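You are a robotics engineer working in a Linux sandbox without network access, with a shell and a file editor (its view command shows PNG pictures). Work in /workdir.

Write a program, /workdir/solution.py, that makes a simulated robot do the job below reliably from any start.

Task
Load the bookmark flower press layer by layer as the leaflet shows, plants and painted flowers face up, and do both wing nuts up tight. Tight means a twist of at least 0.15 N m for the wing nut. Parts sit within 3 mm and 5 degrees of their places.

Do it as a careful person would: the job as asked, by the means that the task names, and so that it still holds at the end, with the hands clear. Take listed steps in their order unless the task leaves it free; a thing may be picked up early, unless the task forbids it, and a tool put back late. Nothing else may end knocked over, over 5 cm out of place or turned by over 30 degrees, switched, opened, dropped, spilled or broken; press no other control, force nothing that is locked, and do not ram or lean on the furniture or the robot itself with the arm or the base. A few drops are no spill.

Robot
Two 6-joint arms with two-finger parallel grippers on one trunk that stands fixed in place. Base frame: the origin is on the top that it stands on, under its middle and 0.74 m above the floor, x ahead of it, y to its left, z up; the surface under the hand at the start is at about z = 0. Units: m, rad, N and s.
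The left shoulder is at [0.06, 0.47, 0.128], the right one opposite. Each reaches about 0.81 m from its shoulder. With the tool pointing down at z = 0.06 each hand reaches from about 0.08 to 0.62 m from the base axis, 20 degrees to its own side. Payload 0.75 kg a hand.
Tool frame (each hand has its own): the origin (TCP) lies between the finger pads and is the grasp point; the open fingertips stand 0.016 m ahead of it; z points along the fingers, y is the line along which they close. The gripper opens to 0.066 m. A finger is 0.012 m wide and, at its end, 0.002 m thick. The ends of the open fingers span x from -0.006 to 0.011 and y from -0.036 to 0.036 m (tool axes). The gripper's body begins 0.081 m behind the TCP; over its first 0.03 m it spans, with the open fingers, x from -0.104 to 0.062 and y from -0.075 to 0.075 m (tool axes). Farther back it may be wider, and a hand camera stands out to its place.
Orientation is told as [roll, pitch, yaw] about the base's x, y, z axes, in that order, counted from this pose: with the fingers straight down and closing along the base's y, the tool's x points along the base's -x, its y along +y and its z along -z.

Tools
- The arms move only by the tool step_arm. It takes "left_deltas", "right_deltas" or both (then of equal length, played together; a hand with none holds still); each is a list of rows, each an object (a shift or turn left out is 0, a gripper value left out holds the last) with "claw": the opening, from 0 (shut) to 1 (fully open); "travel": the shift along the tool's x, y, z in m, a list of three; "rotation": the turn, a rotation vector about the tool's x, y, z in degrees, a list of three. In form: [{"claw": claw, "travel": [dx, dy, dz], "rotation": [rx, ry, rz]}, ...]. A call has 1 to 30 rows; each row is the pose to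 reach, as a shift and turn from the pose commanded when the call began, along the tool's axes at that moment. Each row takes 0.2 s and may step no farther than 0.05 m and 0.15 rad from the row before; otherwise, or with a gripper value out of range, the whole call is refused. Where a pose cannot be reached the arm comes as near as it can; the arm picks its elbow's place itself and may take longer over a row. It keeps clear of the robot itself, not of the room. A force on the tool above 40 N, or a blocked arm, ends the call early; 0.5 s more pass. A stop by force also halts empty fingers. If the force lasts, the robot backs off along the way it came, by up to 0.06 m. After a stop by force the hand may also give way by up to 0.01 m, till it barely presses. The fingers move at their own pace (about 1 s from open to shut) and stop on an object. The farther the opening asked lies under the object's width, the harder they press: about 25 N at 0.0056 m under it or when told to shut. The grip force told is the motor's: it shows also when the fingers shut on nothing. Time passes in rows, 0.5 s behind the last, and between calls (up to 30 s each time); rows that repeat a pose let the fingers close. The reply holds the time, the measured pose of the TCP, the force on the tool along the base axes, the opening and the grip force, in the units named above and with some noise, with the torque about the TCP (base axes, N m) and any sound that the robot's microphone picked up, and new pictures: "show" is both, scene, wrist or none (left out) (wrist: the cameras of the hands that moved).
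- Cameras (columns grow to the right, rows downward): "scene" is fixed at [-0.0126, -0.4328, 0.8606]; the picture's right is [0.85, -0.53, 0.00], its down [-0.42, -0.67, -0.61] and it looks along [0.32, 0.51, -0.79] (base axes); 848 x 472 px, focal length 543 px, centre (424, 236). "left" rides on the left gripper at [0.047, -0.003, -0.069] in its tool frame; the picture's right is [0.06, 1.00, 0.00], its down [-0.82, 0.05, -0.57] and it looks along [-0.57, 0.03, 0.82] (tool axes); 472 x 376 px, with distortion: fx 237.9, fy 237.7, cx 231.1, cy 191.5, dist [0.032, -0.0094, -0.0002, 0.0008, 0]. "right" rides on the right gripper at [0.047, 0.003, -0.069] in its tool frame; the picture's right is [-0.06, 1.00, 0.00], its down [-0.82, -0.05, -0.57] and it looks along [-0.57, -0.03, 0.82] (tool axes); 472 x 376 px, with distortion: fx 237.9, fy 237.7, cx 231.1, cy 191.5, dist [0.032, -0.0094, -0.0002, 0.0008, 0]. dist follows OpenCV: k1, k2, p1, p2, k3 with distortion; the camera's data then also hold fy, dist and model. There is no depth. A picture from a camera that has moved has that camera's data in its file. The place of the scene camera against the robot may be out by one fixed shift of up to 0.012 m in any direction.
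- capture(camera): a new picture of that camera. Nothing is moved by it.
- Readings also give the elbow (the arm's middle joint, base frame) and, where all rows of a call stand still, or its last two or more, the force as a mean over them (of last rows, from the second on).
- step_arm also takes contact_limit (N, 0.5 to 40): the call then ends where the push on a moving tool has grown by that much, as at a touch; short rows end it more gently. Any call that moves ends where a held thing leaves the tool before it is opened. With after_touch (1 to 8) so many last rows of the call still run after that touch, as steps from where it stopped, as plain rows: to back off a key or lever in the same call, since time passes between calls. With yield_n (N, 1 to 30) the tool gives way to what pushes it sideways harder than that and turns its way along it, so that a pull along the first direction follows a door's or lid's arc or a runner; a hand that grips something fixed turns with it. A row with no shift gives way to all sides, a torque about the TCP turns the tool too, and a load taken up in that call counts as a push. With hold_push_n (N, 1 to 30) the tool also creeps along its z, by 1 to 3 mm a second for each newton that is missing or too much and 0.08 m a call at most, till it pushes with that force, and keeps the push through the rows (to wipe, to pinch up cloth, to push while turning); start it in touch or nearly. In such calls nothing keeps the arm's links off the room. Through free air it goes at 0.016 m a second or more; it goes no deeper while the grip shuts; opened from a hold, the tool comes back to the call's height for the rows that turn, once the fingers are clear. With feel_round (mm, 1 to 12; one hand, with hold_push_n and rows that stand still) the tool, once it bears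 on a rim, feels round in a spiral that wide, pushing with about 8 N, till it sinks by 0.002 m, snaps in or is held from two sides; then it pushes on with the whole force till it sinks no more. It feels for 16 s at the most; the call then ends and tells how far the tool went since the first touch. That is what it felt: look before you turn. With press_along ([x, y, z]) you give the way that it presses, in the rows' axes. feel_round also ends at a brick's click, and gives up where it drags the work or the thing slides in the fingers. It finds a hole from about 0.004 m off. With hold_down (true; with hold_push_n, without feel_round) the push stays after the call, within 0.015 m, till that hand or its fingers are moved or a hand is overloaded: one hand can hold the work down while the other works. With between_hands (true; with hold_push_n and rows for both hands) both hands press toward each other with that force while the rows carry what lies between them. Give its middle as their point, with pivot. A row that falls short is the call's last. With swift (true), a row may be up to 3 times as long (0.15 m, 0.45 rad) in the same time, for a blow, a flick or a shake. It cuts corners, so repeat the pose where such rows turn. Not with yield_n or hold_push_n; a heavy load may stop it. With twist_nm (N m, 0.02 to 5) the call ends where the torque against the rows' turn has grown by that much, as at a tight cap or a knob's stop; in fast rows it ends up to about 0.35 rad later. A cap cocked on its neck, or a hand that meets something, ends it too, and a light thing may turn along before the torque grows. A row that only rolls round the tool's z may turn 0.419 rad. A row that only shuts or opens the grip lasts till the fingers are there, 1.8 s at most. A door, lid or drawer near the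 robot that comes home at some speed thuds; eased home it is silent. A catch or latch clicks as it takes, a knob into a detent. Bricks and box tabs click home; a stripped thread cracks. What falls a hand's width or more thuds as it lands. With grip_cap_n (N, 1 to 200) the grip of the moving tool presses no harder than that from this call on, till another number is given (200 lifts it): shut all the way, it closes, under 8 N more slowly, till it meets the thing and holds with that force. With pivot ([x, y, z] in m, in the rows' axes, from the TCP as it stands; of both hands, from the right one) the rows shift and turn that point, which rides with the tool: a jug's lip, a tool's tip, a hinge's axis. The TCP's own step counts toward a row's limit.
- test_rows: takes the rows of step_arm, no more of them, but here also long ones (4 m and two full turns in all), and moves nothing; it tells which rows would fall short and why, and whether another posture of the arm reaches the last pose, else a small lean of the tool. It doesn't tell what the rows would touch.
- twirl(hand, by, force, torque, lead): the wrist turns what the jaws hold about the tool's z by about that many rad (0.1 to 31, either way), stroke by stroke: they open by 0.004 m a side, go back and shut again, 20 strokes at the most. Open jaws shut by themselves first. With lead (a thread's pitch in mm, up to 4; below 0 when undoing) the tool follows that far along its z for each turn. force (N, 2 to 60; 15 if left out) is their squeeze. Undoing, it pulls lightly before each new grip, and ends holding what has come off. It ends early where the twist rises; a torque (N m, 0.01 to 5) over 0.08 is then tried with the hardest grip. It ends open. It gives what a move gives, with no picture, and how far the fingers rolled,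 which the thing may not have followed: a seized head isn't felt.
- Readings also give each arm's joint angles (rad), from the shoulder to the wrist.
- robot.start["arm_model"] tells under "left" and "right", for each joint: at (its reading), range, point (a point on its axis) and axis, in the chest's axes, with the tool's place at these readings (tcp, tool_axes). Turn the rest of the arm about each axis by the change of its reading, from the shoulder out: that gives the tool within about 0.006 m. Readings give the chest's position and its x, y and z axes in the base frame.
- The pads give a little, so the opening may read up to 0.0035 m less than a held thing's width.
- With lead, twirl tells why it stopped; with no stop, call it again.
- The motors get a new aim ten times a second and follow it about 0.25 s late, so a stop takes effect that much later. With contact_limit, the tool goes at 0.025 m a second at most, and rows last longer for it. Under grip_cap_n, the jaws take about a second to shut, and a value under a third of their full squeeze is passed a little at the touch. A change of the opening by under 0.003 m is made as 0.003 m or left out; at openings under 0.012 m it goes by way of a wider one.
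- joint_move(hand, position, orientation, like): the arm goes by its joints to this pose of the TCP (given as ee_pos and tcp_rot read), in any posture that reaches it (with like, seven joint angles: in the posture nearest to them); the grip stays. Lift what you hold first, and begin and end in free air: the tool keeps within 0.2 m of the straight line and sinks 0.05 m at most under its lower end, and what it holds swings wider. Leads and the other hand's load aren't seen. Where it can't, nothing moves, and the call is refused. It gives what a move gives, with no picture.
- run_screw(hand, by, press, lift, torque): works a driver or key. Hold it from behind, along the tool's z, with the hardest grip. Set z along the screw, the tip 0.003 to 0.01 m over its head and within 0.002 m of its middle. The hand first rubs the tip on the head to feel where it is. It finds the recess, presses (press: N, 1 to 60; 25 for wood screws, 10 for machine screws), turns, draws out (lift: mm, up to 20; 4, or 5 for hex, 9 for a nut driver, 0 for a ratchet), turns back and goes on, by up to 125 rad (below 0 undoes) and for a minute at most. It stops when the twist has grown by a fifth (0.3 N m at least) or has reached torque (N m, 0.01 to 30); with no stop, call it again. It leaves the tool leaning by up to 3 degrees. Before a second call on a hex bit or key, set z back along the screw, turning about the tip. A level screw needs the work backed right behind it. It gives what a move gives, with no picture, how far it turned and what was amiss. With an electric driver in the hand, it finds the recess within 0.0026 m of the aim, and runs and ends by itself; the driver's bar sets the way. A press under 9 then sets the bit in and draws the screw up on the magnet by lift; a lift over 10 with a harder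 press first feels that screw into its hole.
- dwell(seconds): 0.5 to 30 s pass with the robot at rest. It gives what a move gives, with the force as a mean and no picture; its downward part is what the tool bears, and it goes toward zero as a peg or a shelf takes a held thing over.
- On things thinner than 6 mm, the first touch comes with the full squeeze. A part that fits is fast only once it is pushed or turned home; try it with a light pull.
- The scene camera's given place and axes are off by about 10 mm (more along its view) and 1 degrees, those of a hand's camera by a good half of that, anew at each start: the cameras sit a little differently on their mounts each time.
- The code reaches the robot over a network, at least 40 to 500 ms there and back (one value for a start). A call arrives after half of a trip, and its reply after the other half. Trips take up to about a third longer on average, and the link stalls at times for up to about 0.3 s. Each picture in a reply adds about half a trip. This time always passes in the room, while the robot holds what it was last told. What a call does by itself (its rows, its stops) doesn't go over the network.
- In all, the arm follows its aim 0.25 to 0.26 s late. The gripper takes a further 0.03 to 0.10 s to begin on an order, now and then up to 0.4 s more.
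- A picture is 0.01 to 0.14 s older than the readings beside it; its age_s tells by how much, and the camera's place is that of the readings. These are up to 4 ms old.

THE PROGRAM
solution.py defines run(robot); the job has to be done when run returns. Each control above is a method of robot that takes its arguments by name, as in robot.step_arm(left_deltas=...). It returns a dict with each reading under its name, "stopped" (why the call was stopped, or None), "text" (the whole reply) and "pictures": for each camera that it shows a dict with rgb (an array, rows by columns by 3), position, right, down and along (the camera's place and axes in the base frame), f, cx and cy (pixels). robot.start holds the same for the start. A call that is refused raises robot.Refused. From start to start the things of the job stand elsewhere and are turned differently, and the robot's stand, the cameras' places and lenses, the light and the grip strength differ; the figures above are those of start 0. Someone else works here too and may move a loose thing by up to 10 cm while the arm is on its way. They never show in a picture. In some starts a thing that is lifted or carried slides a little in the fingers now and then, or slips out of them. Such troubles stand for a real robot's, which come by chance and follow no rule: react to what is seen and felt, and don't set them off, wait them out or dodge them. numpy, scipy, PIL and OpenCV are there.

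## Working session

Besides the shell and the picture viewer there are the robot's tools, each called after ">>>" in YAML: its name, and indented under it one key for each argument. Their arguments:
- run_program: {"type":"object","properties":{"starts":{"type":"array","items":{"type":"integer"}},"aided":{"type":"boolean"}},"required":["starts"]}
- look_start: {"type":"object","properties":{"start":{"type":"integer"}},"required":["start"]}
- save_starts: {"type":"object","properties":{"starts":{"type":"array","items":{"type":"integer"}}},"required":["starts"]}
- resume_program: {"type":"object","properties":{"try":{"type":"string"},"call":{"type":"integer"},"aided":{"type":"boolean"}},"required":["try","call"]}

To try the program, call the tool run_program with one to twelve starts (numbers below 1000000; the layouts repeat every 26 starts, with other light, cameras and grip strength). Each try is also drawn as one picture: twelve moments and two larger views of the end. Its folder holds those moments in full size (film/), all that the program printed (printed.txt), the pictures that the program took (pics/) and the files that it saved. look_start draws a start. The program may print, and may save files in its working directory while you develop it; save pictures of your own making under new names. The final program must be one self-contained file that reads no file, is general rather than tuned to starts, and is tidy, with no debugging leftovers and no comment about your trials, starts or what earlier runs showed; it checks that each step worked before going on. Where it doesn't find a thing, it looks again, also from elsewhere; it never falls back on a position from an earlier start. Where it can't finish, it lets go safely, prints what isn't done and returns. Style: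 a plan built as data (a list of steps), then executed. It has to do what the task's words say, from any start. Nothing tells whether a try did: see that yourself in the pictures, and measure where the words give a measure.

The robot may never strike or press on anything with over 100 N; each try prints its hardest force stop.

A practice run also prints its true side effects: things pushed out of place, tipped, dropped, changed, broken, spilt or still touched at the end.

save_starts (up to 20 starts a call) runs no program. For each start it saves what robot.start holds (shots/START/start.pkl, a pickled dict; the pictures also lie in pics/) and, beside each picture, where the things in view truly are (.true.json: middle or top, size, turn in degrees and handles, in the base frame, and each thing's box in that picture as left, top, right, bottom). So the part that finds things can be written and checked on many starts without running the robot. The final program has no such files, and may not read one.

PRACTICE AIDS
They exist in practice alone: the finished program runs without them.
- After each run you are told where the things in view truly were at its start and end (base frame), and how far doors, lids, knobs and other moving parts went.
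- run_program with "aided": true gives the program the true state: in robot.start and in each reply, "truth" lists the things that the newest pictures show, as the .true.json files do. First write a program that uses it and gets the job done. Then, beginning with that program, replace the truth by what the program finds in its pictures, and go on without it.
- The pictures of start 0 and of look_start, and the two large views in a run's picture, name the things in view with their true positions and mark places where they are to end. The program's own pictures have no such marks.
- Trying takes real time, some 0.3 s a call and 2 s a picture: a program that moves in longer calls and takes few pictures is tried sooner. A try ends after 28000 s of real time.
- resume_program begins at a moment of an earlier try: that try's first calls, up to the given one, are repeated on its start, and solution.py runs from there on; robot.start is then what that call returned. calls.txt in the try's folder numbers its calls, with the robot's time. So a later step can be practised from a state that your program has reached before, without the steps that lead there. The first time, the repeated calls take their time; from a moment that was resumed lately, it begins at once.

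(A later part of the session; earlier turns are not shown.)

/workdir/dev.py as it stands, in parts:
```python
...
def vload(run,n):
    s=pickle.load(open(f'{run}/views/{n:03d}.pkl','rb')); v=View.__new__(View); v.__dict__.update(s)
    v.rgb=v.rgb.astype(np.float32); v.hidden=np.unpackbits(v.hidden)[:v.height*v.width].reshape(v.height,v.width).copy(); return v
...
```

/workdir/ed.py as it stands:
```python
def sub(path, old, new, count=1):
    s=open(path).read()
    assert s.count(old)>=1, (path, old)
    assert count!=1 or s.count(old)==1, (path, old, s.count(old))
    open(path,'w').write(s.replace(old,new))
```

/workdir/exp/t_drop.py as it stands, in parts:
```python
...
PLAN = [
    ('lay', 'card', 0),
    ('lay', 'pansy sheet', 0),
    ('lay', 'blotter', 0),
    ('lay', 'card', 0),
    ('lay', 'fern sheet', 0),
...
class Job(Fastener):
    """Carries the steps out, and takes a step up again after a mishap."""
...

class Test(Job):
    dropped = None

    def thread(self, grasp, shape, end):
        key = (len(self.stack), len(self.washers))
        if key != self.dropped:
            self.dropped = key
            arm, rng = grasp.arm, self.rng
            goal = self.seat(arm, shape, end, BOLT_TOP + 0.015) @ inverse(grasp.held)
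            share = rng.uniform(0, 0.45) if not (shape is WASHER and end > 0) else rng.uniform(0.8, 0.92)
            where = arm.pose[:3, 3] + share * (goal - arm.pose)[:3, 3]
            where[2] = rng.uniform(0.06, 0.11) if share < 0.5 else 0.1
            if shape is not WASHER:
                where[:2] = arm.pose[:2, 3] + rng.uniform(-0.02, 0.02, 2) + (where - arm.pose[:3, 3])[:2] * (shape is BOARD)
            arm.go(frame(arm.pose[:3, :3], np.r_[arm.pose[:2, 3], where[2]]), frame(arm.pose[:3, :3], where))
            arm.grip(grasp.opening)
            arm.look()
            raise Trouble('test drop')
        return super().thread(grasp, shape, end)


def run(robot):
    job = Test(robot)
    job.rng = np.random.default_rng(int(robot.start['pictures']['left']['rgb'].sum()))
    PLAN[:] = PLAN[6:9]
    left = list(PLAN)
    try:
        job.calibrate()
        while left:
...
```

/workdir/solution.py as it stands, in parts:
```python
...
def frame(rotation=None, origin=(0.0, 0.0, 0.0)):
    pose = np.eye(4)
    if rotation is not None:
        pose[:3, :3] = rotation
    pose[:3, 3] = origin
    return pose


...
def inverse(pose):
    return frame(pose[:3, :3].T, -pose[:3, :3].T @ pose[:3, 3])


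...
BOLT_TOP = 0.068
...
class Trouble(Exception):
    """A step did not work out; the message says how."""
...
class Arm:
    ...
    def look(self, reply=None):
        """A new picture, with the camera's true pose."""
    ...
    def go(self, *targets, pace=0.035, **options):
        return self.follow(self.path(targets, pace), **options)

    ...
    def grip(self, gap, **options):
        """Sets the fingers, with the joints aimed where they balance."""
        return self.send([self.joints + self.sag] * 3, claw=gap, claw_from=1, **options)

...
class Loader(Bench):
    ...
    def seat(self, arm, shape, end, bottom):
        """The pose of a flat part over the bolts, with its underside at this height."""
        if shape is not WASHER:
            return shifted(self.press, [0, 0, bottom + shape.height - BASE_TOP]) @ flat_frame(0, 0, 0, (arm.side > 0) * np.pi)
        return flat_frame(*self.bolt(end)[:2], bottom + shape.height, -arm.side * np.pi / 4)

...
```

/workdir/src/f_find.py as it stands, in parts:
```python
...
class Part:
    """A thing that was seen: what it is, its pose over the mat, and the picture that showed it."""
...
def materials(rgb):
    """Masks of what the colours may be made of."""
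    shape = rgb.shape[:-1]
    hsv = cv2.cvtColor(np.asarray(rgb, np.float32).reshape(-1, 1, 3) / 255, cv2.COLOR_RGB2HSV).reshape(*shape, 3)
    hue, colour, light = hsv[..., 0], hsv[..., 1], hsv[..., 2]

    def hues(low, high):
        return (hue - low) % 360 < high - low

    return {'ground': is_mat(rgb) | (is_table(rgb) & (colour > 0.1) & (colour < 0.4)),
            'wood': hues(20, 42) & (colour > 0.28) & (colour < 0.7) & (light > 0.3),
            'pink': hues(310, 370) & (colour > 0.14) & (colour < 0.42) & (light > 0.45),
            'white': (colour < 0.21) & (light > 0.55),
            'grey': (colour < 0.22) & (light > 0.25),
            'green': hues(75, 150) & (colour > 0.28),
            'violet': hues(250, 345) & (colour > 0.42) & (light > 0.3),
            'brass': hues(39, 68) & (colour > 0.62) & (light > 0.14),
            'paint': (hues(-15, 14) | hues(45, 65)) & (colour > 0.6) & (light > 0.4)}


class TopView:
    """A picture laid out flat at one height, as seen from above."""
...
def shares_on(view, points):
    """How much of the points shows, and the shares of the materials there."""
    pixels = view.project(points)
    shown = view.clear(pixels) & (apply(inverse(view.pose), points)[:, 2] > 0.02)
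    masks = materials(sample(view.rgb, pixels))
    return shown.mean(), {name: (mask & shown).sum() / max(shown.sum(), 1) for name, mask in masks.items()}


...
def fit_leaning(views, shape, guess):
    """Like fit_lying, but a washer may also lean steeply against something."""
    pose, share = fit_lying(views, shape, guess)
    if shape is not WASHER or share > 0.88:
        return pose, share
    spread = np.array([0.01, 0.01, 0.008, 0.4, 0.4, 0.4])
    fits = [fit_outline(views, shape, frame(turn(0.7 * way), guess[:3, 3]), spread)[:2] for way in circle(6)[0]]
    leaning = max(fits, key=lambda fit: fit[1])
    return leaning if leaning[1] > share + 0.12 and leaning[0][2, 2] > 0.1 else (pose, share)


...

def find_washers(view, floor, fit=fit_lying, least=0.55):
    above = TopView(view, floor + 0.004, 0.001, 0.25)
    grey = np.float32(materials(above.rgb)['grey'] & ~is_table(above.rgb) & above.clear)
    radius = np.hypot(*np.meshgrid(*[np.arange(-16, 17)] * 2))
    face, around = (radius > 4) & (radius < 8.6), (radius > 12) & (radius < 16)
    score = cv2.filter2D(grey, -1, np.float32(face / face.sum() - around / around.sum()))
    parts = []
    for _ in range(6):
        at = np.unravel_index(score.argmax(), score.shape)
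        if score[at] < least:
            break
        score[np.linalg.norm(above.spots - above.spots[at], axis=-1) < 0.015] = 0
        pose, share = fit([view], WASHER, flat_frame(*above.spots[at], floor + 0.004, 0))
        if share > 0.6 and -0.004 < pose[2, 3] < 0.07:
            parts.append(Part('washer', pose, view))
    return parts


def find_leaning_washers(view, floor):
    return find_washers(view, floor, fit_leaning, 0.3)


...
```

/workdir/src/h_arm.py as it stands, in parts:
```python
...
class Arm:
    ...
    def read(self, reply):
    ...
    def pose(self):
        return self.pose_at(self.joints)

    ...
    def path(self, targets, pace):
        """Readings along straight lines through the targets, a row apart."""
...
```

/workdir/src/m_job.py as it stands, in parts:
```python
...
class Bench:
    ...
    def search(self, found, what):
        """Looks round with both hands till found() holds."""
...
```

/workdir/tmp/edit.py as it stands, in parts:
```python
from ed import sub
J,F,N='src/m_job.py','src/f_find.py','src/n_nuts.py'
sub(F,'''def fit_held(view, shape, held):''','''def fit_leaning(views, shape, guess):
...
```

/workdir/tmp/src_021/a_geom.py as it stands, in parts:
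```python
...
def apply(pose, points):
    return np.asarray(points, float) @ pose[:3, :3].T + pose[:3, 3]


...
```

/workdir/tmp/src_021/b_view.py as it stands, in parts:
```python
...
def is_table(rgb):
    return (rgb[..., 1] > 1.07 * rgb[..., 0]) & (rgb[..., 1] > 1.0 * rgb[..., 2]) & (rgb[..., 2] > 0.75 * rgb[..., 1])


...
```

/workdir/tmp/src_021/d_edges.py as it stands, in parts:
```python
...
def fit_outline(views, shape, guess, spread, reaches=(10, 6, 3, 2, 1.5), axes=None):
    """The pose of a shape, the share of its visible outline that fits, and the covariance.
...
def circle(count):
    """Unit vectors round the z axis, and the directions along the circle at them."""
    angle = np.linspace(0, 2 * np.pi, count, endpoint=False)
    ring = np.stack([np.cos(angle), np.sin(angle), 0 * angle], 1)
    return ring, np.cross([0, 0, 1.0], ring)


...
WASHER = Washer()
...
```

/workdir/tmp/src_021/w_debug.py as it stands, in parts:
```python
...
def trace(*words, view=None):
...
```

```bash
cd /workdir && cat src/w_debug.py src/z_main.py dev.py tr.py v.py ed.py; ls runs | tail -30; nproc; free -g
```

```text
DEBUG = {'calls': 0, 'log': None, 'views': 0, 'time': 0}


def trace(*words, view=None):
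    if DEBUG.get('offline'):
        return
    if DEBUG['log'] is None:
        DEBUG['log'] = open('trace.txt', 'w', buffering=1)
        os.makedirs('views', exist_ok=True)
    text = ' '.join(np.array2string(w, precision=1 if np.abs(w).max() > 0.9 else 3, suppress_small=True, max_line_width=300)
                    if isinstance(w, np.ndarray) and w.size else str(w) for w in words)
    if view is not None:
        DEBUG['views'] += 1
        view.number = DEBUG['views']
        state = dict(view.__dict__, rgb=view.rgb.astype(np.uint8), hidden=np.packbits(view.hidden))
        pickle.dump(state, open('views/%03d.pkl' % DEBUG['views'], 'wb'))
        text = 'v%d ' % DEBUG['views'] + text
    DEBUG['log'].write('c%d t%.0f %s\n' % (DEBUG['calls'], DEBUG['time'], text))


def record(control, arguments, reply):
    DEBUG['calls'] += 1
    DEBUG['time'] = reply.get('time', 0)
    if 'truth' in reply:
        DEBUG['truth'] = reply['truth']
    plain = ('_ee_pos', '_tcp_rot', '_contact_force', '_torque', '_finger_gap', '_grip_force', '_joint angles', '_elbow',
             'chest ', 'time:', 'joints allow', 'pictures', '_mean force', 'truth', 'taken')
    extra = [line for line in reply['text'].split('\n') if line and not any(p in line[:30] for p in plain)]
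    if extra or reply['stopped']:
        trace('NOTE', control, reply['stopped'], extra)


def show_truth(*names):
    for t in DEBUG.get('truth', []):
        if any(n in t['name'] for n in names):
            trace('   TRUTH', t['name'], t['centre'], t.get('yaw'), t.get('tilt'), {k: v for k, v in t.items() if k not in ('name', 'centre', 'yaw', 'tilt', 'size', 'box', 'foot_top_z')} or '')


class _Saver(pickle.Pickler):
    def persistent_id(self, obj):
        if obj is self.robot:
            return 'robot'
        for name, value in globals().items():
            if value is obj and name.isupper() and not isinstance(obj, (int, float, str, tuple, list, dict, np.ndarray)):
                return name
        if isinstance(obj, type) and globals().get(obj.__name__) is obj and obj.__name__ != 'Rotation':
            return obj.__name__
        return None


def save_state(job, label):
    with open('state_%s.pkl' % label, 'wb') as file:
        saver = _Saver(file)
        saver.robot = job.rig.robot
        saver.dump((DEBUG['calls'], job))
    trace('STATE', label, 'saved at call', DEBUG['calls'])


def load_state(robot, path):
    class Loader_(pickle.Unpickler):
        def persistent_load(self, name):
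            return robot if name == 'robot' else globals()[name]
    DEBUG['calls'], job = Loader_(open(path, 'rb')).load()
    return job


def trace_joints(arm, rows):
    if DEBUG.get('offline'):
        return
    if 'jlog' not in DEBUG:
        DEBUG['jlog'] = open('joints.txt', 'w', buffering=1)
    last = DEBUG.get('last' + arm.hand, (arm.aim, arm.joints))
    DEBUG['last' + arm.hand] = (arm.aim.copy(), arm.joints.copy())
    f = lambda v: ' '.join('%6.1f' % x for x in v * 1e3)
    DEBUG['jlog'].write('c%d %s n%d daim %s | dq %s | lag %s | sag %s | gap %.1f F %s\n' % (DEBUG['calls'], arm.hand[0], len(rows), f(arm.aim - last[0]), f(arm.joints - last[1]), f(arm.aim - arm.joints), f(arm.sag), arm.gap * 1e3, arm.force))


# ---------------------------------------------------------------- the job

RIGHT, LEFT = -1, 1

PLAN = [
    ('lay', 'card', 0),
    ('lay', 'pansy sheet', 0),
    ('lay', 'blotter', 0),
    ('lay', 'card', 0),
    ('lay', 'fern sheet', 0),
    ('lay', 'blotter', 0),
    ('lay', 'top board', 0),
    ('lay', 'washer', RIGHT),
    ('lay', 'washer', LEFT),
    ('fasten', 'wing nut', RIGHT),
    ('fasten', 'wing nut', LEFT),
]


class Job(Fastener):
    """Carries the steps out, and takes a step up again after a mishap."""

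    TRIES = 10

    def free_hands(self):
        """Puts down what is still held, then opens the hands and lifts them."""
        grasp, self.carried = self.carried, None
        if grasp is not None and grasp.holds:
            self.put_back(grasp)
        self.let_go()

    def carry_out(self, action, kind, end):
        self.missed = []
        for attempt in range(self.TRIES):
            try:
                self.retrying = attempt > 0
                if self.retrying:
                    self.free_hands()
                return getattr(self, action)(kind, end)
            except Trouble as trouble:
                trace('TROUBLE', trouble)
                show_truth('')
                print(f'{kind}: {trouble}')
        raise Trouble(f'the {kind} did not go into its place')


def run(robot):
    job = Job(robot)
    left = list(PLAN)
    try:
        job.calibrate()
        while left:
            trace('=== STEP', left[0])
            job.carry_out(*left[0])
            show_truth('press', left[0][1])
            left.pop(0)
            save_state(job, len(PLAN) - len(left))
    except Trouble as trouble:
        print(f'Stopped, since {trouble}. Not done:', ', '.join(f'{action} {kind}' for action, kind, _ in left))
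    try:
        job.free_hands()
        for arm in job.arms:
            job.rest(arm)
    except Trouble as trouble:
        print(f'The hands may not be clear: {trouble}')
import glob,pickle,json,os
for f in sorted(glob.glob('/workdir/src/[a-w]_*.py')): exec(compile(open(f).read(),f,'exec'))
np.set_printoptions(precision=4,suppress=True,linewidth=170)
def load(path):
    p=json.load(open(path[:-4]+'.json')); p['rgb']=cv2.imread(path)[...,::-1]; return View(p)
def bgr(v,k=1):
    im=np.ascontiguousarray(v.rgb[...,::-1]).astype(np.uint8)
    return cv2.resize(im,None,fx=k,fy=k,interpolation=cv2.INTER_CUBIC) if k!=1 else im
def dots(im,pts,col=(0,0,255),k=1,r=0):
    for p in np.reshape(pts,(-1,2)):
        if np.abs(p).max()<5000: cv2.circle(im,tuple(np.round((p+.5)*k-.5).astype(int)),r,col,-1)
    return im
def montage(ims,n,path='/workdir/tmp/a.png'):
    ims=list(ims)
    while len(ims)%n: ims.append(ims[0]*0)
    cv2.imwrite(path,np.vstack([np.hstack(ims[i:i+n]) for i in range(0,len(ims),n)]))
def rectify(v,z,x0,x1,y0,y1,res):
    X,Y=np.meshgrid(np.arange(x1,x0,-res),np.arange(y1,y0,-res),indexing='ij')
    px=v.project(np.stack([X,Y,X*0+z],-1)).astype(np.float32)
    return cv2.remap(bgr(v),px[...,0],px[...,1],cv2.INTER_CUBIC)
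SPREAD=np.array([.02,.02,.02,.08,.08,.08])
def tool(r,h): return frame(Rotation.from_euler('xyz',r[h+'_tcp_rot']).as_matrix()@TOOL_DOWN,r[h+'_ee_pos'])
MATY={0:.035,20:.035,14:.085,19:.085,22:.085}
def matpose(s): return flat_frame(.375,MATY.get(s%26,-.015),0,0)
NOM=[(STRIP,flat_frame(x,y,.021,np.pi/2)) for x in(-.1,-.005,.09) for y in(-.255,.255)]+[(BASE,flat_frame(-.015,0,.022,np.pi/2)),(BOARD,flat_frame(.095,0,.02,np.pi/2))]
DEBUG['offline']=True
def vload(run,n):
    s=pickle.load(open(f'{run}/views/{n:03d}.pkl','rb')); v=View.__new__(View); v.__dict__.update(s)
    v.rgb=v.rgb.astype(np.float32); v.hidden=np.unpackbits(v.hidden)[:v.height*v.width].reshape(v.height,v.width).copy(); return v
def lastrun(s=None): return sorted(glob.glob('/workdir/runs/*_start%s'%('*' if s is None else s)))[-1]
def allviews():
    out=[]
    for s in pickle.load(open('/workdir/tmp/V.pkl','rb')):
        v=View.__new__(View); v.__dict__.update(s); v.rgb=v.rgb.astype(np.float32); out.append(v)
    return out
def show(run,ns,k=1.3,n=3):
    ims=[]
    for i in ns:
        im=bgr(vload(run,i),k); cv2.putText(im,str(i),(5,20),0,.7,(0,0,255),2); ims.append(im)
    montage(ims,n)
def crop(v,p,k=4,size=400,poses=(),label=None):
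    M=np.array([[k,0,size/2-k*p[0]],[0,k,size/2-k*p[1]]])
    im=cv2.warpAffine(bgr(v),M,(size,size),flags=cv2.INTER_CUBIC)
    for pose,col in zip(poses,((0,0,255),(0,255,0),(255,0,255))):
        for _,px in NUT.outlines(v,pose):
            cv2.polylines(im,[np.round((px*k+M[:,2])*16).astype(np.int32)],True,col,1,cv2.LINE_AA,4)
    if label is not None: cv2.putText(im,str(label),(5,20),0,.7,(0,0,255),2)
    return im
def tips(run,ns,k=3,size=480,n=4,z=.012):
    run=glob.glob('/workdir/runs/'+run+'*')[0]
    montage([crop(v,v.project(apply(v.tool,[0,0,z])),k,size,label=i) for i in ns for v in [vload(run,i)]],n)
import sys,re,glob
run=sys.argv[1]; n=int(sys.argv[2]); pat=sys.argv[3] if len(sys.argv)>3 else ''
for d in sorted(glob.glob('/workdir/runs/'+run)):
    L=[l.rstrip() for l in open(d+'/trace.txt')]
    out=[];last=''
    for l in L:
        m=re.search(r' (v\d+) look',l)
        if m: last=m.group(1); continue
        if 'TRUTH' in l or 'NOTE' in l or 'STATE' in l: continue
        out.append(re.sub(r' +',' ',l)[:150]+(' <'+last if last else '')); last=''
    for i,l in enumerate(out):
        if 'TROUBLE' in l and pat in l:
            print('##',d.split('/')[-1]); print('\n'.join(out[max(0,i-n):i+1]))
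import sys
from dev import *
run=glob.glob('/workdir/runs/'+sys.argv[1]+'*')[0]; ns=[int(a) for a in sys.argv[2:]]
show(run,ns,1.3 if len(ns)>4 else 1.8,3 if len(ns)>4 else min(2,len(ns)))
def sub(path, old, new, count=1):
    s=open(path).read()
    assert s.count(old)>=1, (path, old)
    assert count!=1 or s.count(old)==1, (path, old, s.count(old))
    open(path,'w').write(s.replace(old,new))
019_start5
019_start9
020_start1
020_start10
020_start12
020_start14
020_start17
020_start2
020_start20
020_start21
020_start5
020_start6
020_start7
020_start8
021_start1
021_start10
021_start12
021_start14
021_start15
021_start17
021_start2
021_start20
021_start21
021_start24
021_start3
021_start4
022_start13
022_start3
022_start5
022_start9
2
               total        used        free      shared  buff/cache   available
Mem:               3           0           2           0           1           3
Swap:              0           0           0
```

```bash
cd /workdir && cat > exp/e18.py <<'EOF'
import sys,time,re
sys.path.insert(0,'/workdir')
from dev import *
def d(p): return '%s n%s'%(np.round(p[:3,3]*1e3,0),np.round(p[:3,2],2))
def stats(v,p):
    _,share=fit_outline([v],WASHER,p,np.array([1e-5]*6),(1.5,))[:2]
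    face=shares_on(v,apply(p,WASHER.face()))
    out=shares_on(v,apply(p,0.014*circle(32)[0]))
    hole=shares_on(v,apply(p,np.vstack([0.001*circle(6)[0],0.002*circle(12)[0]])))
    return 'share %.2f face %.2f/%.2f out %.2f hole %.2f'%(share,face[0],face[1]['grey'],out[1]['grey'],hole[1]['grey'])
for r,ns in (('022_start3',(28,33,42,43)),('022_start5',(21,26,27,39)),('022_start9',(28,29))):
    for n in ns:
        v=vload('runs/'+r,n)
        for p in find_leaning_washers(v,.0125): print(r,n,d(p.pose),stats(v,p.pose))
for run in sorted(glob.glob('runs/021_*'))[:6]:
    L=open(run+'/trace.txt').read().split('\n')
    for i,l in enumerate(L):
        if 'grasp washer' in l:
            n=int(re.search(r' v(\d+) ',L[i-1]).group(1)); v=vload(run,n-1)
            for p in find_leaning_washers(v,.0125): print(run[-7:],n-1,d(p.pose),stats(v,p.pose))
EOF
time python exp/e18.py
```

```text
022_start3 28 [-104.  -36.   12.] n[-0.01 -0.55  0.84] share 0.97 face 1.00/1.00 out 0.00 hole 0.00
022_start3 28 [163. -59.  17.] n[ 0.74 -0.    0.67] share 0.97 face 1.00/1.00 out 1.00 hole 1.00
022_start3 28 [ 13. 166.  15.] n[-0.07  0.58  0.81] share 0.81 face 1.00/1.00 out 0.75 hole 1.00
022_start3 28 [-22. 165.  16.] n[-0.01  0.55  0.84] share 0.85 face 1.00/1.00 out 0.78 hole 1.00
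022_start3 33 [-115.   25.   19.] n[0. 0. 1.] share 1.00 face 1.00/1.00 out 0.00 hole 0.00
022_start3 33 [-102.  -36.   13.] n[ 0.01 -0.54  0.84] share 0.97 face 1.00/1.00 out 0.00 hole 0.00
022_start3 33 [ -27. -229.   14.] n[ 0.79 -0.03  0.61] share 1.00 face 0.92/1.00 out 1.00 hole 1.00
022_start3 33 [ 154. -110.   20.] n[ 0.47 -0.    0.89] share 1.00 face 1.00/1.00 out 1.00 hole 1.00
022_start3 42 [-101.  -38.   19.] n[ 0. -0.  1.] share 0.93 face 1.00/1.00 out 0.03 hole 0.00
022_start3 42 [-13. -75.  19.] n[-0. -0.  1.] share 0.85 face 1.00/1.00 out 0.06 hole 0.72
022_start3 42 [-18. 166.  14.] n[0.09 0.57 0.82] share 0.60 face 1.00/0.90 out 0.84 hole 1.00
022_start3 42 [ 15. 167.  15.] n[0.02 0.57 0.82] share 0.49 face 1.00/1.00 out 0.69 hole 1.00
022_start3 43 [-102.  -37.   13.] n[ 0.01 -0.51  0.86] share 0.96 face 1.00/1.00 out 0.00 hole 0.00
022_start3 43 [ -28. -310.   13.] n[ 0.8  -0.08  0.6 ] share 0.68 face 1.00/1.00 out 1.00 hole 1.00
022_start3 43 [  22. -287.   21.] n[0.68 0.01 0.73] share 0.68 face 1.00/1.00 out 1.00 hole 1.00
022_start3 43 [  16. -237.   13.] n[ 0.27 -0.43  0.86] share 0.71 face 1.00/0.50 out 0.62 hole 0.22
022_start5 21 [-109.  -32.   14.] n[-0.03 -0.66  0.75] share 0.97 face 1.00/1.00 out 0.03 hole 0.00
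022_start5 21 [163. -55.  17.] n[ 0.73 -0.01  0.68] share 1.00 face 1.00/1.00 out 1.00 hole 1.00
022_start5 21 [ 13. 168.  15.] n[0.02 0.63 0.78] share 0.89 face 1.00/1.00 out 0.78 hole 1.00
022_start5 21 [-20. 167.  15.] n[0.04 0.62 0.79] share 0.83 face 1.00/1.00 out 0.88 hole 1.00
022_start5 26 [-115.   25.   19.] n[-0.  0.  1.] share 1.00 face 1.00/1.00 out 0.06 hole 0.00
022_start5 26 [-108.  -33.   16.] n[-0.05 -0.63  0.78] share 0.99 face 1.00/1.00 out 0.09 hole 0.00
022_start5 26 [ 162. -136.   18.] n[ 0.73 -0.    0.68] share 0.90 face 1.00/1.00 out 1.00 hole 1.00
022_start5 27 [-115.   25.   19.] n[0. 0. 1.] share 1.00 face 1.00/1.00 out 0.00 hole 0.00
022_start5 27 [-107.  -33.   14.] n[ 0.01 -0.67  0.74] share 0.96 face 1.00/1.00 out 0.00 hole 0.00
022_start5 27 [ -27. -212.   15.] n[ 0.81 -0.03  0.59] share 0.74 face 1.00/1.00 out 1.00 hole 1.00
022_start5 27 [ 154. -116.   19.] n[ 0.47 -0.03  0.88] share 1.00 face 1.00/1.00 out 1.00 hole 1.00
022_start5 39 [-107.  -32.   14.] n[-0.48  0.53  0.7 ] share 0.78 face 1.00/1.00 out 0.03 hole 0.17
022_start5 39 [147. -91.  13.] n[ 0.47 -0.01  0.88] share 0.51 face 1.00/0.62 out 0.58 hole 1.00
022_start5 39 [174.  77.  10.] n[ 0.46 -0.01  0.89] share 1.00 face 1.00/1.00 out 1.00 hole 1.00
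022_start5 39 [ 175. -104.   16.] n[-0.11 -0.98  0.14] share 0.88 face 1.00/1.00 out 1.00 hole 1.00
022_start9 28 [-102.  -36.   10.] n[-0. -0.  1.] share 0.97 face 1.00/1.00 out 0.03 hole 0.00
022_start9 28 [-115.   25.   19.] n[0. 0. 1.] share 1.00 face 1.00/1.00 out 0.04 hole 0.00
022_start9 28 [ 10. 233.  12.] n[0.86 0.05 0.51] share 0.64 face 1.00/1.00 out 0.94 hole 1.00
022_start9 28 [-19. 167.  17.] n[0.01 0.53 0.85] share 1.00 face 1.00/1.00 out 0.85 hole 1.00
022_start9 28 [  3. 194.  20.] n[0.29 0.39 0.87] share 0.65 face 0.62/1.00 out 0.78 hole 1.00
022_start9 29 [-102.  -38.   15.] n[-0.01 -0.11  0.99] share 1.00 face 1.00/1.00 out 0.00 hole 0.00
022_start9 29 [-115.   24.   19.] n[-0.  0.  1.] share 1.00 face 1.00/1.00 out 0.00 hole 0.00
_start1 61 [-115.   25.   19.] n[0. 0. 1.] share 1.00 face 1.00/1.00 out 0.00 hole 0.00
_start1 61 [-115.  -25.   19.] n[ 0. -0.  1.] share 1.00 face 1.00/1.00 out 0.00 hole 0.00
_start1 61 [-25.  -2.  18.] n[ 0.78 -0.01  0.63] share 1.00 face 1.00/1.00 out 0.83 hole 1.00
_start1 61 [-25. -69.  18.] n[0.78 0.   0.63] share 0.91 face 1.00/1.00 out 1.00 hole 1.00
_start1 61 [ 154. -142.   20.] n[ 0.47 -0.01  0.88] share 1.00 face 1.00/1.00 out 1.00 hole 1.00
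_start1 69 [-115.   25.   19.] n[0. 0. 1.] share 1.00 face 1.00/1.00 out 0.00 hole 0.00
_start1 69 [154. -44.  19.] n[0.48 0.02 0.87] share 1.00 face 1.00/1.00 out 1.00 hole 1.00
_start1 69 [153. 109.  19.] n[-0.  0.  1.] share 0.65 face 1.00/1.00 out 0.96 hole 1.00
_start1 69 [-24.  56.  18.] n[ 0.76 -0.01  0.65] share 0.93 face 1.00/0.71 out 0.58 hole 0.72
_start1 69 [-26.  -0.  17.] n[0.41 0.22 0.89] share 0.79 face 1.00/0.35 out 0.52 hole 0.00
_start1 69 [-25.  27.  19.] n[ 0.76 -0.01  0.65] share 0.97 face 1.00/0.71 out 0.62 hole 1.00
start10 72 [-115.   25.   19.] n[0. 0. 1.] share 1.00 face 1.00/1.00 out 0.00 hole 0.00
start10 72 [-115.  -25.   19.] n[ 0. -0.  1.] share 1.00 face 1.00/1.00 out 0.00 hole 0.00
start10 72 [ 154. -118.   19.] n[0.44 0.01 0.9 ] share 1.00 face 1.00/1.00 out 1.00 hole 1.00
start10 72 [-26.   2.  17.] n[ 0.29 -0.02  0.96] share 0.62 face 0.92/0.43 out 0.19 hole 0.00
start10 72 [-27. -60.  18.] n[0.3  0.19 0.93] share 0.63 face 1.00/0.40 out 0.22 hole 0.00
start10 82 [-115.   25.   19.] n[ 0. -0.  1.] share 1.00 face 1.00/1.00 out 0.00 hole 0.00
start10 82 [154.  88.  20.] n[0.45 0.02 0.89] share 0.94 face 1.00/1.00 out 1.00 hole 1.00
start10 82 [154. -74.  19.] n[ 0.45 -0.03  0.89] share 1.00 face 1.00/1.00 out 1.00 hole 1.00
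start10 82 [-26. -16.  18.] n[0.35 0.08 0.93] share 0.67 face 0.88/0.36 out 0.29 hole 0.00
start10 82 [-26.  47.  18.] n[0.37 0.07 0.93] share 0.65 face 1.00/0.23 out 0.38 hole 0.00
start10 91 [-26. -72.  60.] n[ 0. -0.  1.] share 1.00 face 1.00/1.00 out 0.12 hole 0.00
start10 91 [ 228. -106.   17.] n[-0.53 -0.72  0.45] share 0.75 face 1.00/1.00 out 0.44 hole 1.00
start10 113 [ 265. -249.   16.] n[0.06 0.84 0.55] share 0.57 face 1.00/1.00 out 0.66 hole 1.00
start10 113 [201.  84.   9.] n[ 0.62 -0.21  0.75] share 1.00 face 1.00/1.00 out 1.00 hole 1.00
start10 113 [263.  83.  15.] n[ 0.54 -0.24  0.81] share 1.00 face 1.00/1.00 out 1.00 hole 1.00
start10 113 [233.  12.  14.] n[ 0.54 -0.22  0.81] share 0.82 face 1.00/1.00 out 0.78 hole 1.00
start10 118 [234.  11.  13.] n[ 0.55 -0.29  0.79] share 0.67 face 1.00/1.00 out 0.84 hole 1.00
start10 118 [267.  89.  14.] n[ 0.54 -0.23  0.81] share 1.00 face 1.00/1.00 out 1.00 hole 1.00
start10 118 [200.  78.  19.] n[-0.  0.  1.] share 0.62 face 1.00/0.67 out 0.53 hole 1.00
start10 118 [ -3. -83.  41.] n[-0.07  0.04  1.  ] share 0.60 face 1.00/1.00 out 0.19 hole 1.00
start10 118 [ 268. -253.   17.] n[0.14 0.84 0.52] share 0.60 face 1.00/1.00 out 0.69 hole 1.00
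start10 118 [187.  79.  18.] n[ 0.62 -0.21  0.75] share 1.00 face 1.00/1.00 out 1.00 hole 1.00
start10 123 [248. 174.  15.] n[0.29 0.37 0.88] share 0.97 face 0.56/1.00 out 0.71 hole 1.00
start10 123 [ 161. -119.   18.] n[ 0.66 -0.01  0.75] share 1.00 face 0.96/1.00 out 1.00 hole 1.00
start10 123 [-13. -57.  47.] n[-0.06 -0.07  1.  ] share 0.76 face 1.00/1.00 out 0.25 hole 0.00
start10 123 [157. 113.  19.] n[ 0. -0.  1.] share 0.68 face 1.00/1.00 out 0.72 hole 1.00
start10 128 [-13. -57.  45.] n[-0.06 -0.06  1.  ] share 0.78 face 1.00/1.00 out 0.25 hole 0.00
start10 128 [ 161. -119.   18.] n[ 0.65 -0.    0.76] share 0.98 face 1.00/1.00 out 1.00 hole 1.00
start10 128 [154. 102.  14.] n[0.68 0.02 0.73] share 0.51 face 1.00/1.00 out 1.00 hole 1.00
start10 128 [250. 174.  17.] n[0.07 0.52 0.85] share 0.97 face 0.50/1.00 out 0.62 hole 1.00
start10 133 [ 158. -101.   18.] n[0.53 0.08 0.84] share 0.63 face 1.00/1.00 out 1.00 hole 1.00
start10 133 [160. -23.  19.] n[0.63 0.01 0.78] share 1.00 face 1.00/1.00 out 1.00 hole 1.00
start10 133 [190. 107.  21.] n[0.6  0.01 0.8 ] share 0.93 face 1.00/1.00 out 0.73 hole 1.00
start10 138 [192. 101.  19.] n[ 0.66 -0.19  0.73] share 0.94 face 1.00/1.00 out 1.00 hole 1.00
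start10 138 [ -9. -65.  60.] n[0. 0. 1.] share 0.85 face 1.00/1.00 out 0.19 hole 0.00
start12 60 [-115.   25.   19.] n[0. 0. 1.] share 1.00 face 1.00/1.00 out 0.00 hole 0.00
start12 60 [-115.  -25.   19.] n[ 0. -0.  1.] share 1.00 face 1.00/1.00 out 0.00 hole 0.00
start12 60 [-27. -59.  17.] n[0.32 0.05 0.95] share 0.68 face 1.00/0.62 out 0.30 hole 0.00
start12 60 [153.  54.  20.] n[0.42 0.07 0.9 ] share 0.95 face 1.00/1.00 out 1.00 hole 1.00
start12 60 [-25. -30.  16.] n[ 0.27 -0.44  0.86] share 0.51 face 1.00/0.65 out 0.31 hole 0.39
start12 68 [-115.   25.   19.] n[ 0. -0.  1.] share 1.00 face 1.00/1.00 out 0.00 hole 0.00
start12 68 [154.  93.  19.] n[0.45 0.02 0.89] share 0.92 face 1.00/1.00 out 1.00 hole 1.00
start12 68 [154. -62.  19.] n[0.46 0.   0.89] share 1.00 face 1.00/1.00 out 1.00 hole 1.00
start12 68 [-27. -12.  18.] n[0.31 0.04 0.95] share 0.63 face 0.90/0.51 out 0.25 hole 0.00
start12 68 [-26.  49.  18.] n[ 0.29 -0.06  0.95] share 0.68 face 1.00/0.46 out 0.28 hole 0.00
start12 68 [-26.   6.  18.] n[0.3  0.12 0.95] share 0.61 face 1.00/0.50 out 0.31 hole 0.00
start14 60 [-115.  -25.   19.] n[ 0. -0.  1.] share 1.00 face 1.00/1.00 out 0.00 hole 0.00
start14 60 [-115.   25.   19.] n[0. 0. 1.] share 1.00 face 1.00/1.00 out 0.00 hole 0.00
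start14 60 [152. -77.  19.] n[0.45 0.01 0.89] share 0.99 face 1.00/1.00 out 1.00 hole 1.00
start14 60 [-26. -43.  17.] n[0.36 0.05 0.93] share 0.68 face 1.00/0.44 out 0.56 hole 0.00
start14 60 [153.  83.  20.] n[0.44 0.01 0.9 ] share 0.94 face 1.00/1.00 out 1.00 hole 1.00
start14 60 [-25.  11.  16.] n[ 0.77 -0.44  0.47] share 0.60 face 1.00/0.44 out 0.53 hole 0.11
start14 68 [-115.   25.   19.] n[0. 0. 1.] share 1.00 face 1.00/1.00 out 0.00 hole 0.00
start14 68 [-27.   4.  17.] n[0.29 0.2  0.94] share 0.64 face 1.00/0.54 out 0.36 hole 0.00
start14 68 [152. -30.  20.] n[ 0.44 -0.01  0.9 ] share 1.00 face 1.00/1.00 out 1.00 hole 1.00
start14 68 [-24.  62.  20.] n[ 0.66 -0.06  0.75] share 0.68 face 1.00/1.00 out 0.80 hole 1.00
start15 65 [-115.   25.   19.] n[0. 0. 1.] share 1.00 face 1.00/1.00 out 0.00 hole 0.00
start15 65 [-115.  -25.   19.] n[ 0. -0.  1.] share 1.00 face 1.00/1.00 out 0.00 hole 0.00
start15 65 [-29. -59.  16.] n[0.74 0.02 0.67] share 0.79 face 1.00/0.04 out 0.37 hole 0.00
start15 65 [-26.  -3.  18.] n[ 0.77 -0.02  0.64] share 1.00 face 1.00/1.00 out 0.92 hole 1.00
start15 73 [-115.   25.   19.] n[ 0. -0.  1.] share 1.00 face 1.00/1.00 out 0.00 hole 0.00
start15 73 [153. -63.  20.] n[0.45 0.   0.89] share 1.00 face 1.00/1.00 out 1.00 hole 1.00
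start17 64 [-115.  -25.   19.] n[ 0. -0.  1.] share 0.99 face 1.00/1.00 out 0.00 hole 0.00
start17 64 [-115.   25.   19.] n[0. 0. 1.] share 1.00 face 1.00/1.00 out 0.00 hole 0.00
start17 64 [ 155. -120.   19.] n[ 0.5  -0.01  0.87] share 1.00 face 1.00/1.00 out 1.00 hole 1.00
start17 64 [-30. -59.  16.] n[ 0.62 -0.01  0.78] share 0.69 face 1.00/0.42 out 0.17 hole 0.00
start17 64 [ 164. -128.   14.] n[ 0.48 -0.05  0.87] share 1.00 face 0.94/1.00 out 1.00 hole 1.00
start17 72 [-115.   25.   19.] n[ 0. -0.  1.] share 1.00 face 1.00/1.00 out 0.00 hole 0.00
start17 72 [154. -43.  20.] n[ 0.46 -0.03  0.89] share 0.99 face 1.00/1.00 out 1.00 hole 1.00
start17 72 [148. 111.  13.] n[ 0.49 -0.01  0.87] share 0.50 face 0.96/0.89 out 0.48 hole 1.00
start17 72 [-26.  -4.  18.] n[0.28 0.31 0.91] share 0.69 face 0.92/0.41 out 0.19 hole 0.00
start17 72 [-25.  56.  17.] n[ 0.28 -0.31  0.91] share 0.67 face 1.00/0.40 out 0.22 hole 0.00
real	0m21.783s
user	0m21.441s
sys	0m0.593s
```

```bash
cd /workdir && python - <<'EOF'
from ed import sub
f='src/f_find.py'
sub(f,"""            'grey': (colour < 0.22) & (light > 0.25),
""","""            'grey': (colour < 0.22) & (light > 0.25),
            'steel': (colour < 0.22) & (light > 0.25) & ~is_table(rgb),
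""")
sub(f,"""def find_washers(view, floor, fit=fit_lying, least=0.55):
    above = TopView(view, floor + 0.004, 0.001, 0.25)
    grey = np.float32(materials(above.rgb)['grey'] & ~is_table(above.rgb) & above.clear)
""","""def is_washer(view, pose):
    \"\"\"Whether the picture shows steel where a washer at this pose would be, and little of it round about.\"\"\"
    face, around = (shares_on(view, apply(pose, points))[1]['steel'] for points in (WASHER.face(), 0.014 * circle(32)[0]))
    return face > 0.8 and around < 0.4


def find_washers(view, floor, fit=fit_lying, least=0.55):
    above = TopView(view, floor + 0.004, 0.001, 0.25)
    grey = np.float32(materials(above.rgb)['steel'] & above.clear)
""")
sub(f,"""        if share > 0.6 and -0.004 < pose[2, 3] < 0.07:
            parts.append(Part('washer'""","""        if share > 0.6 and -0.004 < pose[2, 3] < 0.07 and is_washer(view, pose):
            parts.append(Part('washer'""")
sub(f,"for way in circle(6)[0]]","for way in circle(8)[0]]")
EOF
time python exp/e18.py | awk '{print}' | grep -v "\-115\. *-\?25\. *19"; python exp/e18.py | grep -c "\-115\. *-\?25\. *19"
```

```text
022_start3 28 [-104.  -36.   12.] n[-0.01 -0.55  0.84] share 0.97 face 1.00/1.00 out 0.00 hole 0.00
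022_start3 33 [-102.  -36.   13.] n[ 0.01 -0.54  0.84] share 0.97 face 1.00/1.00 out 0.00 hole 0.00
022_start3 42 [-101.  -38.   19.] n[ 0. -0.  1.] share 0.93 face 1.00/1.00 out 0.03 hole 0.00
022_start3 42 [-13. -75.  19.] n[-0. -0.  1.] share 0.85 face 1.00/1.00 out 0.06 hole 0.72
022_start3 43 [-102.  -36.   15.] n[ 0.01 -0.51  0.86] share 0.94 face 1.00/1.00 out 0.03 hole 0.00
022_start5 21 [-109.  -32.   14.] n[-0.03 -0.66  0.75] share 0.97 face 1.00/1.00 out 0.03 hole 0.00
022_start5 26 [-108.  -33.   16.] n[-0.05 -0.63  0.78] share 0.99 face 1.00/1.00 out 0.09 hole 0.00
022_start5 27 [-107.  -33.   14.] n[ 0.02 -0.66  0.75] share 0.94 face 1.00/1.00 out 0.03 hole 0.00
022_start5 39 [-107.  -32.   14.] n[-0.48  0.52  0.71] share 0.79 face 1.00/1.00 out 0.12 hole 0.22
022_start9 28 [-102.  -36.   10.] n[-0. -0.  1.] share 0.97 face 1.00/1.00 out 0.03 hole 0.00
022_start9 29 [-102.  -38.   15.] n[-0.01 -0.11  0.99] share 1.00 face 1.00/1.00 out 0.00 hole 0.00
022_start9 29 [-115.   24.   19.] n[-0.  0.  1.] share 1.00 face 1.00/1.00 out 0.00 hole 0.00
start10 91 [-26. -72.  60.] n[ 0. -0.  1.] share 1.00 face 1.00/1.00 out 0.12 hole 0.00
start10 118 [ -3. -83.  41.] n[-0.07  0.04  1.  ] share 0.60 face 1.00/1.00 out 0.19 hole 1.00
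start10 123 [-13. -57.  47.] n[-0.06 -0.07  1.  ] share 0.76 face 1.00/1.00 out 0.25 hole 0.00
start10 128 [-13. -57.  45.] n[-0.06 -0.06  1.  ] share 0.78 face 1.00/1.00 out 0.25 hole 0.00
start10 138 [ -9. -65.  60.] n[0. 0. 1.] share 0.85 face 1.00/1.00 out 0.19 hole 0.00
22
real	0m26.698s
user	0m26.370s
sys	0m0.661s
```

```bash
cd /workdir && python - <<'EOF'
from ed import sub
f='src/f_find.py'
sub(f,"""    \"\"\"Whether the picture shows steel where a washer at this pose would be, and little of it round about.\"\"\"
    face, around = (shares_on(view, apply(pose, points))[1]['steel'] for points in (WASHER.face(), 0.014 * circle(32)[0]))
    return face > 0.8 and around < 0.4
""","""    \"\"\"Whether the picture shows steel where a washer at this pose would be, but not in its hole or round it.\"\"\"
    hole, face, around = (shares_on(view, apply(pose, radius * circle(32)[0]))[1]['steel']
                          for radius in (0.0012, 0.0068, 0.014))
    return hole < 0.7 and face > 0.8 and around < 0.4
""")
s=open('src/z_main.py').read()
test='''class Test(Job):
    dropped = None
    TRIES = 5

    def thread(self, grasp, shape, end):
        key = (len(self.stack), len(self.washers))
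        if key != self.dropped and shape is WASHER:
            self.dropped = key
            arm, rng = grasp.arm, self.rng
            goal = self.seat(arm, shape, end, BOLT_TOP + 0.015) @ inverse(grasp.held)
            share = rng.uniform(0, 0.45) if not (shape is WASHER and end > 0) else rng.uniform(0.8, 0.92)
            where = arm.pose[:3, 3] + share * (goal - arm.pose)[:3, 3]
            where[2] = rng.uniform(0.06, 0.11) if share < 0.5 else 0.1
            arm.go(frame(arm.pose[:3, :3], np.r_[arm.pose[:2, 3], where[2]]), frame(arm.pose[:3, :3], where))
            arm.grip(grasp.opening)
            arm.look()
            raise Trouble('test drop')
        return super().thread(grasp, shape, end)


BOARD_TOP = 0.034


def run(robot):
    job = Test(robot)
    job.rng = np.random.default_rng(int(robot.start['pictures']['left']['rgb'].sum()))
    PLAN[:] = PLAN[6:9]
'''
open('exp/t_drop.py','w').write(s.replace("def run(robot):\n    job = Job(robot)\n",test))
EOF
python exp/e18.py | grep -v "\-115\. *-\?25\. *19" | wc -l;  ./build.sh exp/t_drop.py; python -c "import ast;ast.parse(open('solution.py').read())"
```

```text
15
```

>>> run_program:
  starts: [3,5,9,13]
  aided: true

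```text
start 3: the program ran to its end; ended at 326 s after 136 calls; force stops 0; side effects: none; picture: runs/023_start3/film.png
truly, at the start (base frame, m): corrugated card middle [0.275, 0.24, 0.019], turned -90.0 degrees; pansy sheet middle [0.37, -0.27, 0.019], turned -90.0 degrees; pink blotter middle [0.465, 0.24, 0.019], turned -90.0 degrees; corrugated card middle [0.465, -0.27, 0.019], turned -90.0 degrees; fern sheet middle [0.37, 0.24, 0.019], turned -90.0 degrees; pink blotter middle [0.275, -0.27, 0.019], turned -90.0 degrees; painted top board middle [0.47, -0.015, 0.014], turned -90.0 degrees; washer middle [0.26, 0.01, 0.018], turned -90.0 degrees; washer middle [0.26, -0.04, 0.018], turned -90.0 degrees; wing nut middle [0.222, 0.057, 0.013], turned 99.0 degrees; wing nut middle [0.222, -0.113, 0.015], turned -17.0 degrees; press base middle [0.36, -0.015, 0.038], turned -90.0 degrees; blue project board middle [0.375, -0.015, 0.009], turned -90.0 degrees; leaflet middle [0.635, -0.015, 0.133], turned -90.0 degrees
truly, at the end (base frame, m): corrugated card middle [0.275, 0.24, 0.019], turned -90.0 degrees; pansy sheet middle [0.37, -0.27, 0.019], turned -90.0 degrees; pink blotter middle [0.465, 0.24, 0.019], turned -90.0 degrees; corrugated card middle [0.465, -0.27, 0.019], turned -90.0 degrees; fern sheet middle [0.37, 0.24, 0.019], turned -90.0 degrees; pink blotter middle [0.275, -0.27, 0.019], turned -90.0 degrees; painted top board middle [0.36, -0.016, 0.029], turned -90.0 degrees; washer middle [0.36, 0.068, 0.036], turned -135.0 degrees; washer middle [0.36, -0.099, 0.036], turned -114.0 degrees; wing nut middle [0.222, 0.057, 0.013], turned 99.0 degrees; wing nut middle [0.22, -0.113, 0.015], turned -17.0 degrees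; pink t-shirt middle [0.311, -0.557, 0.032], its own corners (two of the hem, then the upper outer ends) [[0.209, -0.584, 0.002], [0.298, -0.599, 0.001], [0.384, -0.629, 0.003], [0.273, -0.464, 0.001]], the middle of its top edge [0.407, -0.523, 0.009], 23% lying open; coloured pencil middle [0.631, 0.461, 0.09], turned -160.0 degrees; coloured pencil middle [0.663, 0.447, 0.084], turned -70.0 degrees; coloured pencil middle [0.648, 0.49, 0.073], turned 110.0 degrees; press base middle [0.36, -0.015, 0.038], turned -90.0 degrees
washer: test drop
washer: test drop

start 5: the program ran to its end; ended at 251 s after 115 calls; force stops 0; side effects: none; picture: runs/023_start5/film.png
truly, at the start (base frame, m): corrugated card middle [0.275, 0.24, 0.019], turned -90.0 degrees; pansy sheet middle [0.37, -0.27, 0.019], turned -90.0 degrees; pink blotter middle [0.465, 0.24, 0.019], turned -90.0 degrees; corrugated card middle [0.465, -0.27, 0.019], turned -90.0 degrees; fern sheet middle [0.37, 0.24, 0.019], turned -90.0 degrees; pink blotter middle [0.275, -0.27, 0.019], turned -90.0 degrees; painted top board middle [0.461, -0.003, 0.014], turned -72.0 degrees; washer middle [0.26, 0.01, 0.018], turned -90.0 degrees; washer middle [0.26, -0.04, 0.018], turned -90.0 degrees; wing nut middle [0.222, 0.06, 0.015], turned -39.0 degrees; wing nut middle [0.238, -0.147, 0.015], turned -8.0 degrees; press base middle [0.36, -0.015, 0.038], turned -90.0 degrees; blue project board middle [0.375, -0.015, 0.009], turned -90.0 degrees; coloured pencil middle [0.631, 0.461, 0.09], turned -160.0 degrees; leaflet middle [0.635, -0.015, 0.133], turned -90.0 degrees; coloured pencil middle [0.663, 0.447, 0.084], turned -70.0 degrees
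truly, at the end (base frame, m): corrugated card middle [0.275, 0.24, 0.019], turned -90.0 degrees; pansy sheet middle [0.37, -0.27, 0.019], turned -90.0 degrees; pink blotter middle [0.465, 0.24, 0.019], turned -90.0 degrees; corrugated card middle [0.465, -0.27, 0.019], turned -90.0 degrees; fern sheet middle [0.37, 0.24, 0.019], turned -90.0 degrees; pink blotter middle [0.275, -0.27, 0.019], turned -90.0 degrees; painted top board middle [0.36, -0.014, 0.029], turned -90.0 degrees; washer middle [0.36, 0.068, 0.036], turned -135.0 degrees; washer middle [0.36, -0.098, 0.036], turned -45.0 degrees; wing nut middle [0.221, 0.061, 0.015], turned -39.0 degrees; wing nut middle [0.236, -0.147, 0.015], turned -8.0 degrees; pink t-shirt middle [0.311, -0.557, 0.032], its own corners (two of the hem, then the upper outer ends) [[0.21, -0.584, 0.002], [0.298, -0.598, 0.001], [0.384, -0.629, 0.003], [0.273, -0.463, 0.001]], the middle of its top edge [0.407, -0.523, 0.009], 23% lying open; coloured pencil middle [0.631, 0.461, 0.09], turned -160.0 degrees; coloured pencil middle [0.663, 0.447, 0.084], turned -70.0 degrees; press base middle [0.36, -0.015, 0.038], turned -90.0 degrees; pencil pot middle [0.655, 0.47, 0.05], turned -90.0 degrees
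washer: test drop
washer: test drop

start 9: the program ran to its end; ended at 331 s after 162 calls; force stops 0; side effects: none; picture: runs/023_start9/film.png
truly, at the start (base frame, m): corrugated card middle [0.275, 0.24, 0.019], turned -90.0 degrees; pansy sheet middle [0.37, -0.27, 0.019], turned -90.0 degrees; pink blotter middle [0.465, 0.24, 0.019], turned -90.0 degrees; corrugated card middle [0.465, -0.27, 0.019], turned -90.0 degrees; fern sheet middle [0.37, 0.24, 0.019], turned -90.0 degrees; pink blotter middle [0.275, -0.27, 0.019], turned -90.0 degrees; painted top board middle [0.47, -0.015, 0.014], turned -90.0 degrees; washer middle [0.26, 0.01, 0.018], turned -90.0 degrees; washer middle [0.26, -0.04, 0.018], turned -90.0 degrees; wing nut middle [0.203, 0.048, 0.009], turned 80.0 degrees; wing nut middle [0.141, -0.143, 0.007], turned 48.0 degrees; press base middle [0.36, -0.015, 0.038], turned -90.0 degrees; blue project board middle [0.375, -0.015, 0.009], turned -90.0 degrees; leaflet middle [0.635, -0.015, 0.133], turned -90.0 degrees
truly, at the end (base frame, m): corrugated card middle [0.275, 0.24, 0.019], turned -90.0 degrees; pansy sheet middle [0.37, -0.27, 0.019], turned -90.0 degrees; pink blotter middle [0.465, 0.24, 0.019], turned -90.0 degrees; corrugated card middle [0.465, -0.27, 0.019], turned -90.0 degrees; fern sheet middle [0.37, 0.24, 0.019], turned -90.0 degrees; pink blotter middle [0.275, -0.27, 0.019], turned -90.0 degrees; painted top board middle [0.359, -0.015, 0.029], turned -90.0 degrees; washer middle [0.36, 0.068, 0.036], turned 121.0 degrees; wing nut middle [0.203, 0.048, 0.009], turned 80.0 degrees; wing nut middle [0.141, -0.143, 0.007], turned 48.0 degrees; pink t-shirt middle [0.311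, -0.557, 0.032], its own corners (two of the hem, then the upper outer ends) [[0.21, -0.584, 0.002], [0.298, -0.598, 0.001], [0.384, -0.629, 0.003], [0.273, -0.463, 0.001]], the middle of its top edge [0.407, -0.523, 0.009], 23% lying open; coloured pencil middle [0.631, 0.461, 0.09], turned -160.0 degrees; coloured pencil middle [0.663, 0.447, 0.084], turned -70.0 degrees; coloured pencil middle [0.647, 0.491, 0.073], turned 110.0 degrees; press base middle [0.36, -0.015, 0.038], turned -90.0 degrees; pencil pot middle [0.655, 0.47, 0.05], turned -90.0 degrees
washer: test drop
washer: the right arm stopped: stopped in row 5 (right hand): the held thing left the tool; the commanded pose is now the measured one
washer: test drop

start 13: the program ran to its end; ended at 344 s after 163 calls; force stops 0; side effects: none; picture: runs/023_start13/film.png
truly, at the start (base frame, m): corrugated card middle [0.275, 0.24, 0.019], turned -90.0 degrees; pansy sheet middle [0.37, -0.27, 0.019], turned -90.0 degrees; pink blotter middle [0.465, 0.24, 0.019], turned -90.0 degrees; corrugated card middle [0.465, -0.27, 0.019], turned -90.0 degrees; fern sheet middle [0.37, 0.24, 0.019], turned -90.0 degrees; pink blotter middle [0.275, -0.27, 0.019], turned -90.0 degrees; painted top board middle [0.467, -0.056, 0.014], turned 98.0 degrees; washer middle [0.26, 0.01, 0.018], turned -90.0 degrees; washer middle [0.26, -0.04, 0.018], turned -90.0 degrees; wing nut middle [0.275, 0.11, 0.015], turned 16.0 degrees; wing nut middle [0.266, -0.125, 0.015], turned 165.0 degrees; press base middle [0.36, -0.015, 0.038], turned -90.0 degrees; blue project board middle [0.375, -0.015, 0.009], turned -90.0 degrees; leaflet middle [0.635, -0.015, 0.133], turned -90.0 degrees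; coloured pencil middle [0.631, 0.461, 0.09], turned -160.0 degrees; coloured pencil middle [0.663, 0.447, 0.084], turned -70.0 degrees
truly, at the end (base frame, m): corrugated card middle [0.275, 0.24, 0.019], turned -90.0 degrees; pansy sheet middle [0.37, -0.27, 0.019], turned -90.0 degrees; pink blotter middle [0.465, 0.24, 0.019], turned -90.0 degrees; corrugated card middle [0.465, -0.27, 0.019], turned -90.0 degrees; fern sheet middle [0.37, 0.24, 0.019], turned -90.0 degrees; pink blotter middle [0.275, -0.27, 0.019], turned -90.0 degrees; painted top board middle [0.36, -0.015, 0.029], turned 90.0 degrees; washer middle [0.359, 0.068, 0.036], turned 177.0 degrees; washer middle [0.359, -0.098, 0.036], turned -137.0 degrees; wing nut middle [0.273, 0.109, 0.015], turned 16.0 degrees; wing nut middle [0.264, -0.124, 0.015], turned 165.0 degrees; pink t-shirt middle [0.311, -0.557, 0.032], its own corners (two of the hem, then the upper outer ends) [[0.209, -0.584, 0.002], [0.298, -0.599, 0.001], [0.384, -0.629, 0.003], [0.273, -0.464, 0.001]], the middle of its top edge [0.407, -0.523, 0.009], 23% lying open; coloured pencil middle [0.631, 0.461, 0.09], turned -160.0 degrees; coloured pencil middle [0.663, 0.447, 0.084], turned -70.0 degrees; coloured pencil middle [0.648, 0.49, 0.073], turned 110.0 degrees; press base middle [0.36, -0.015, 0.038], turned -90.0 degrees
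top board: the fingers do not get down round the part
washer: test drop
washer: test drop
```

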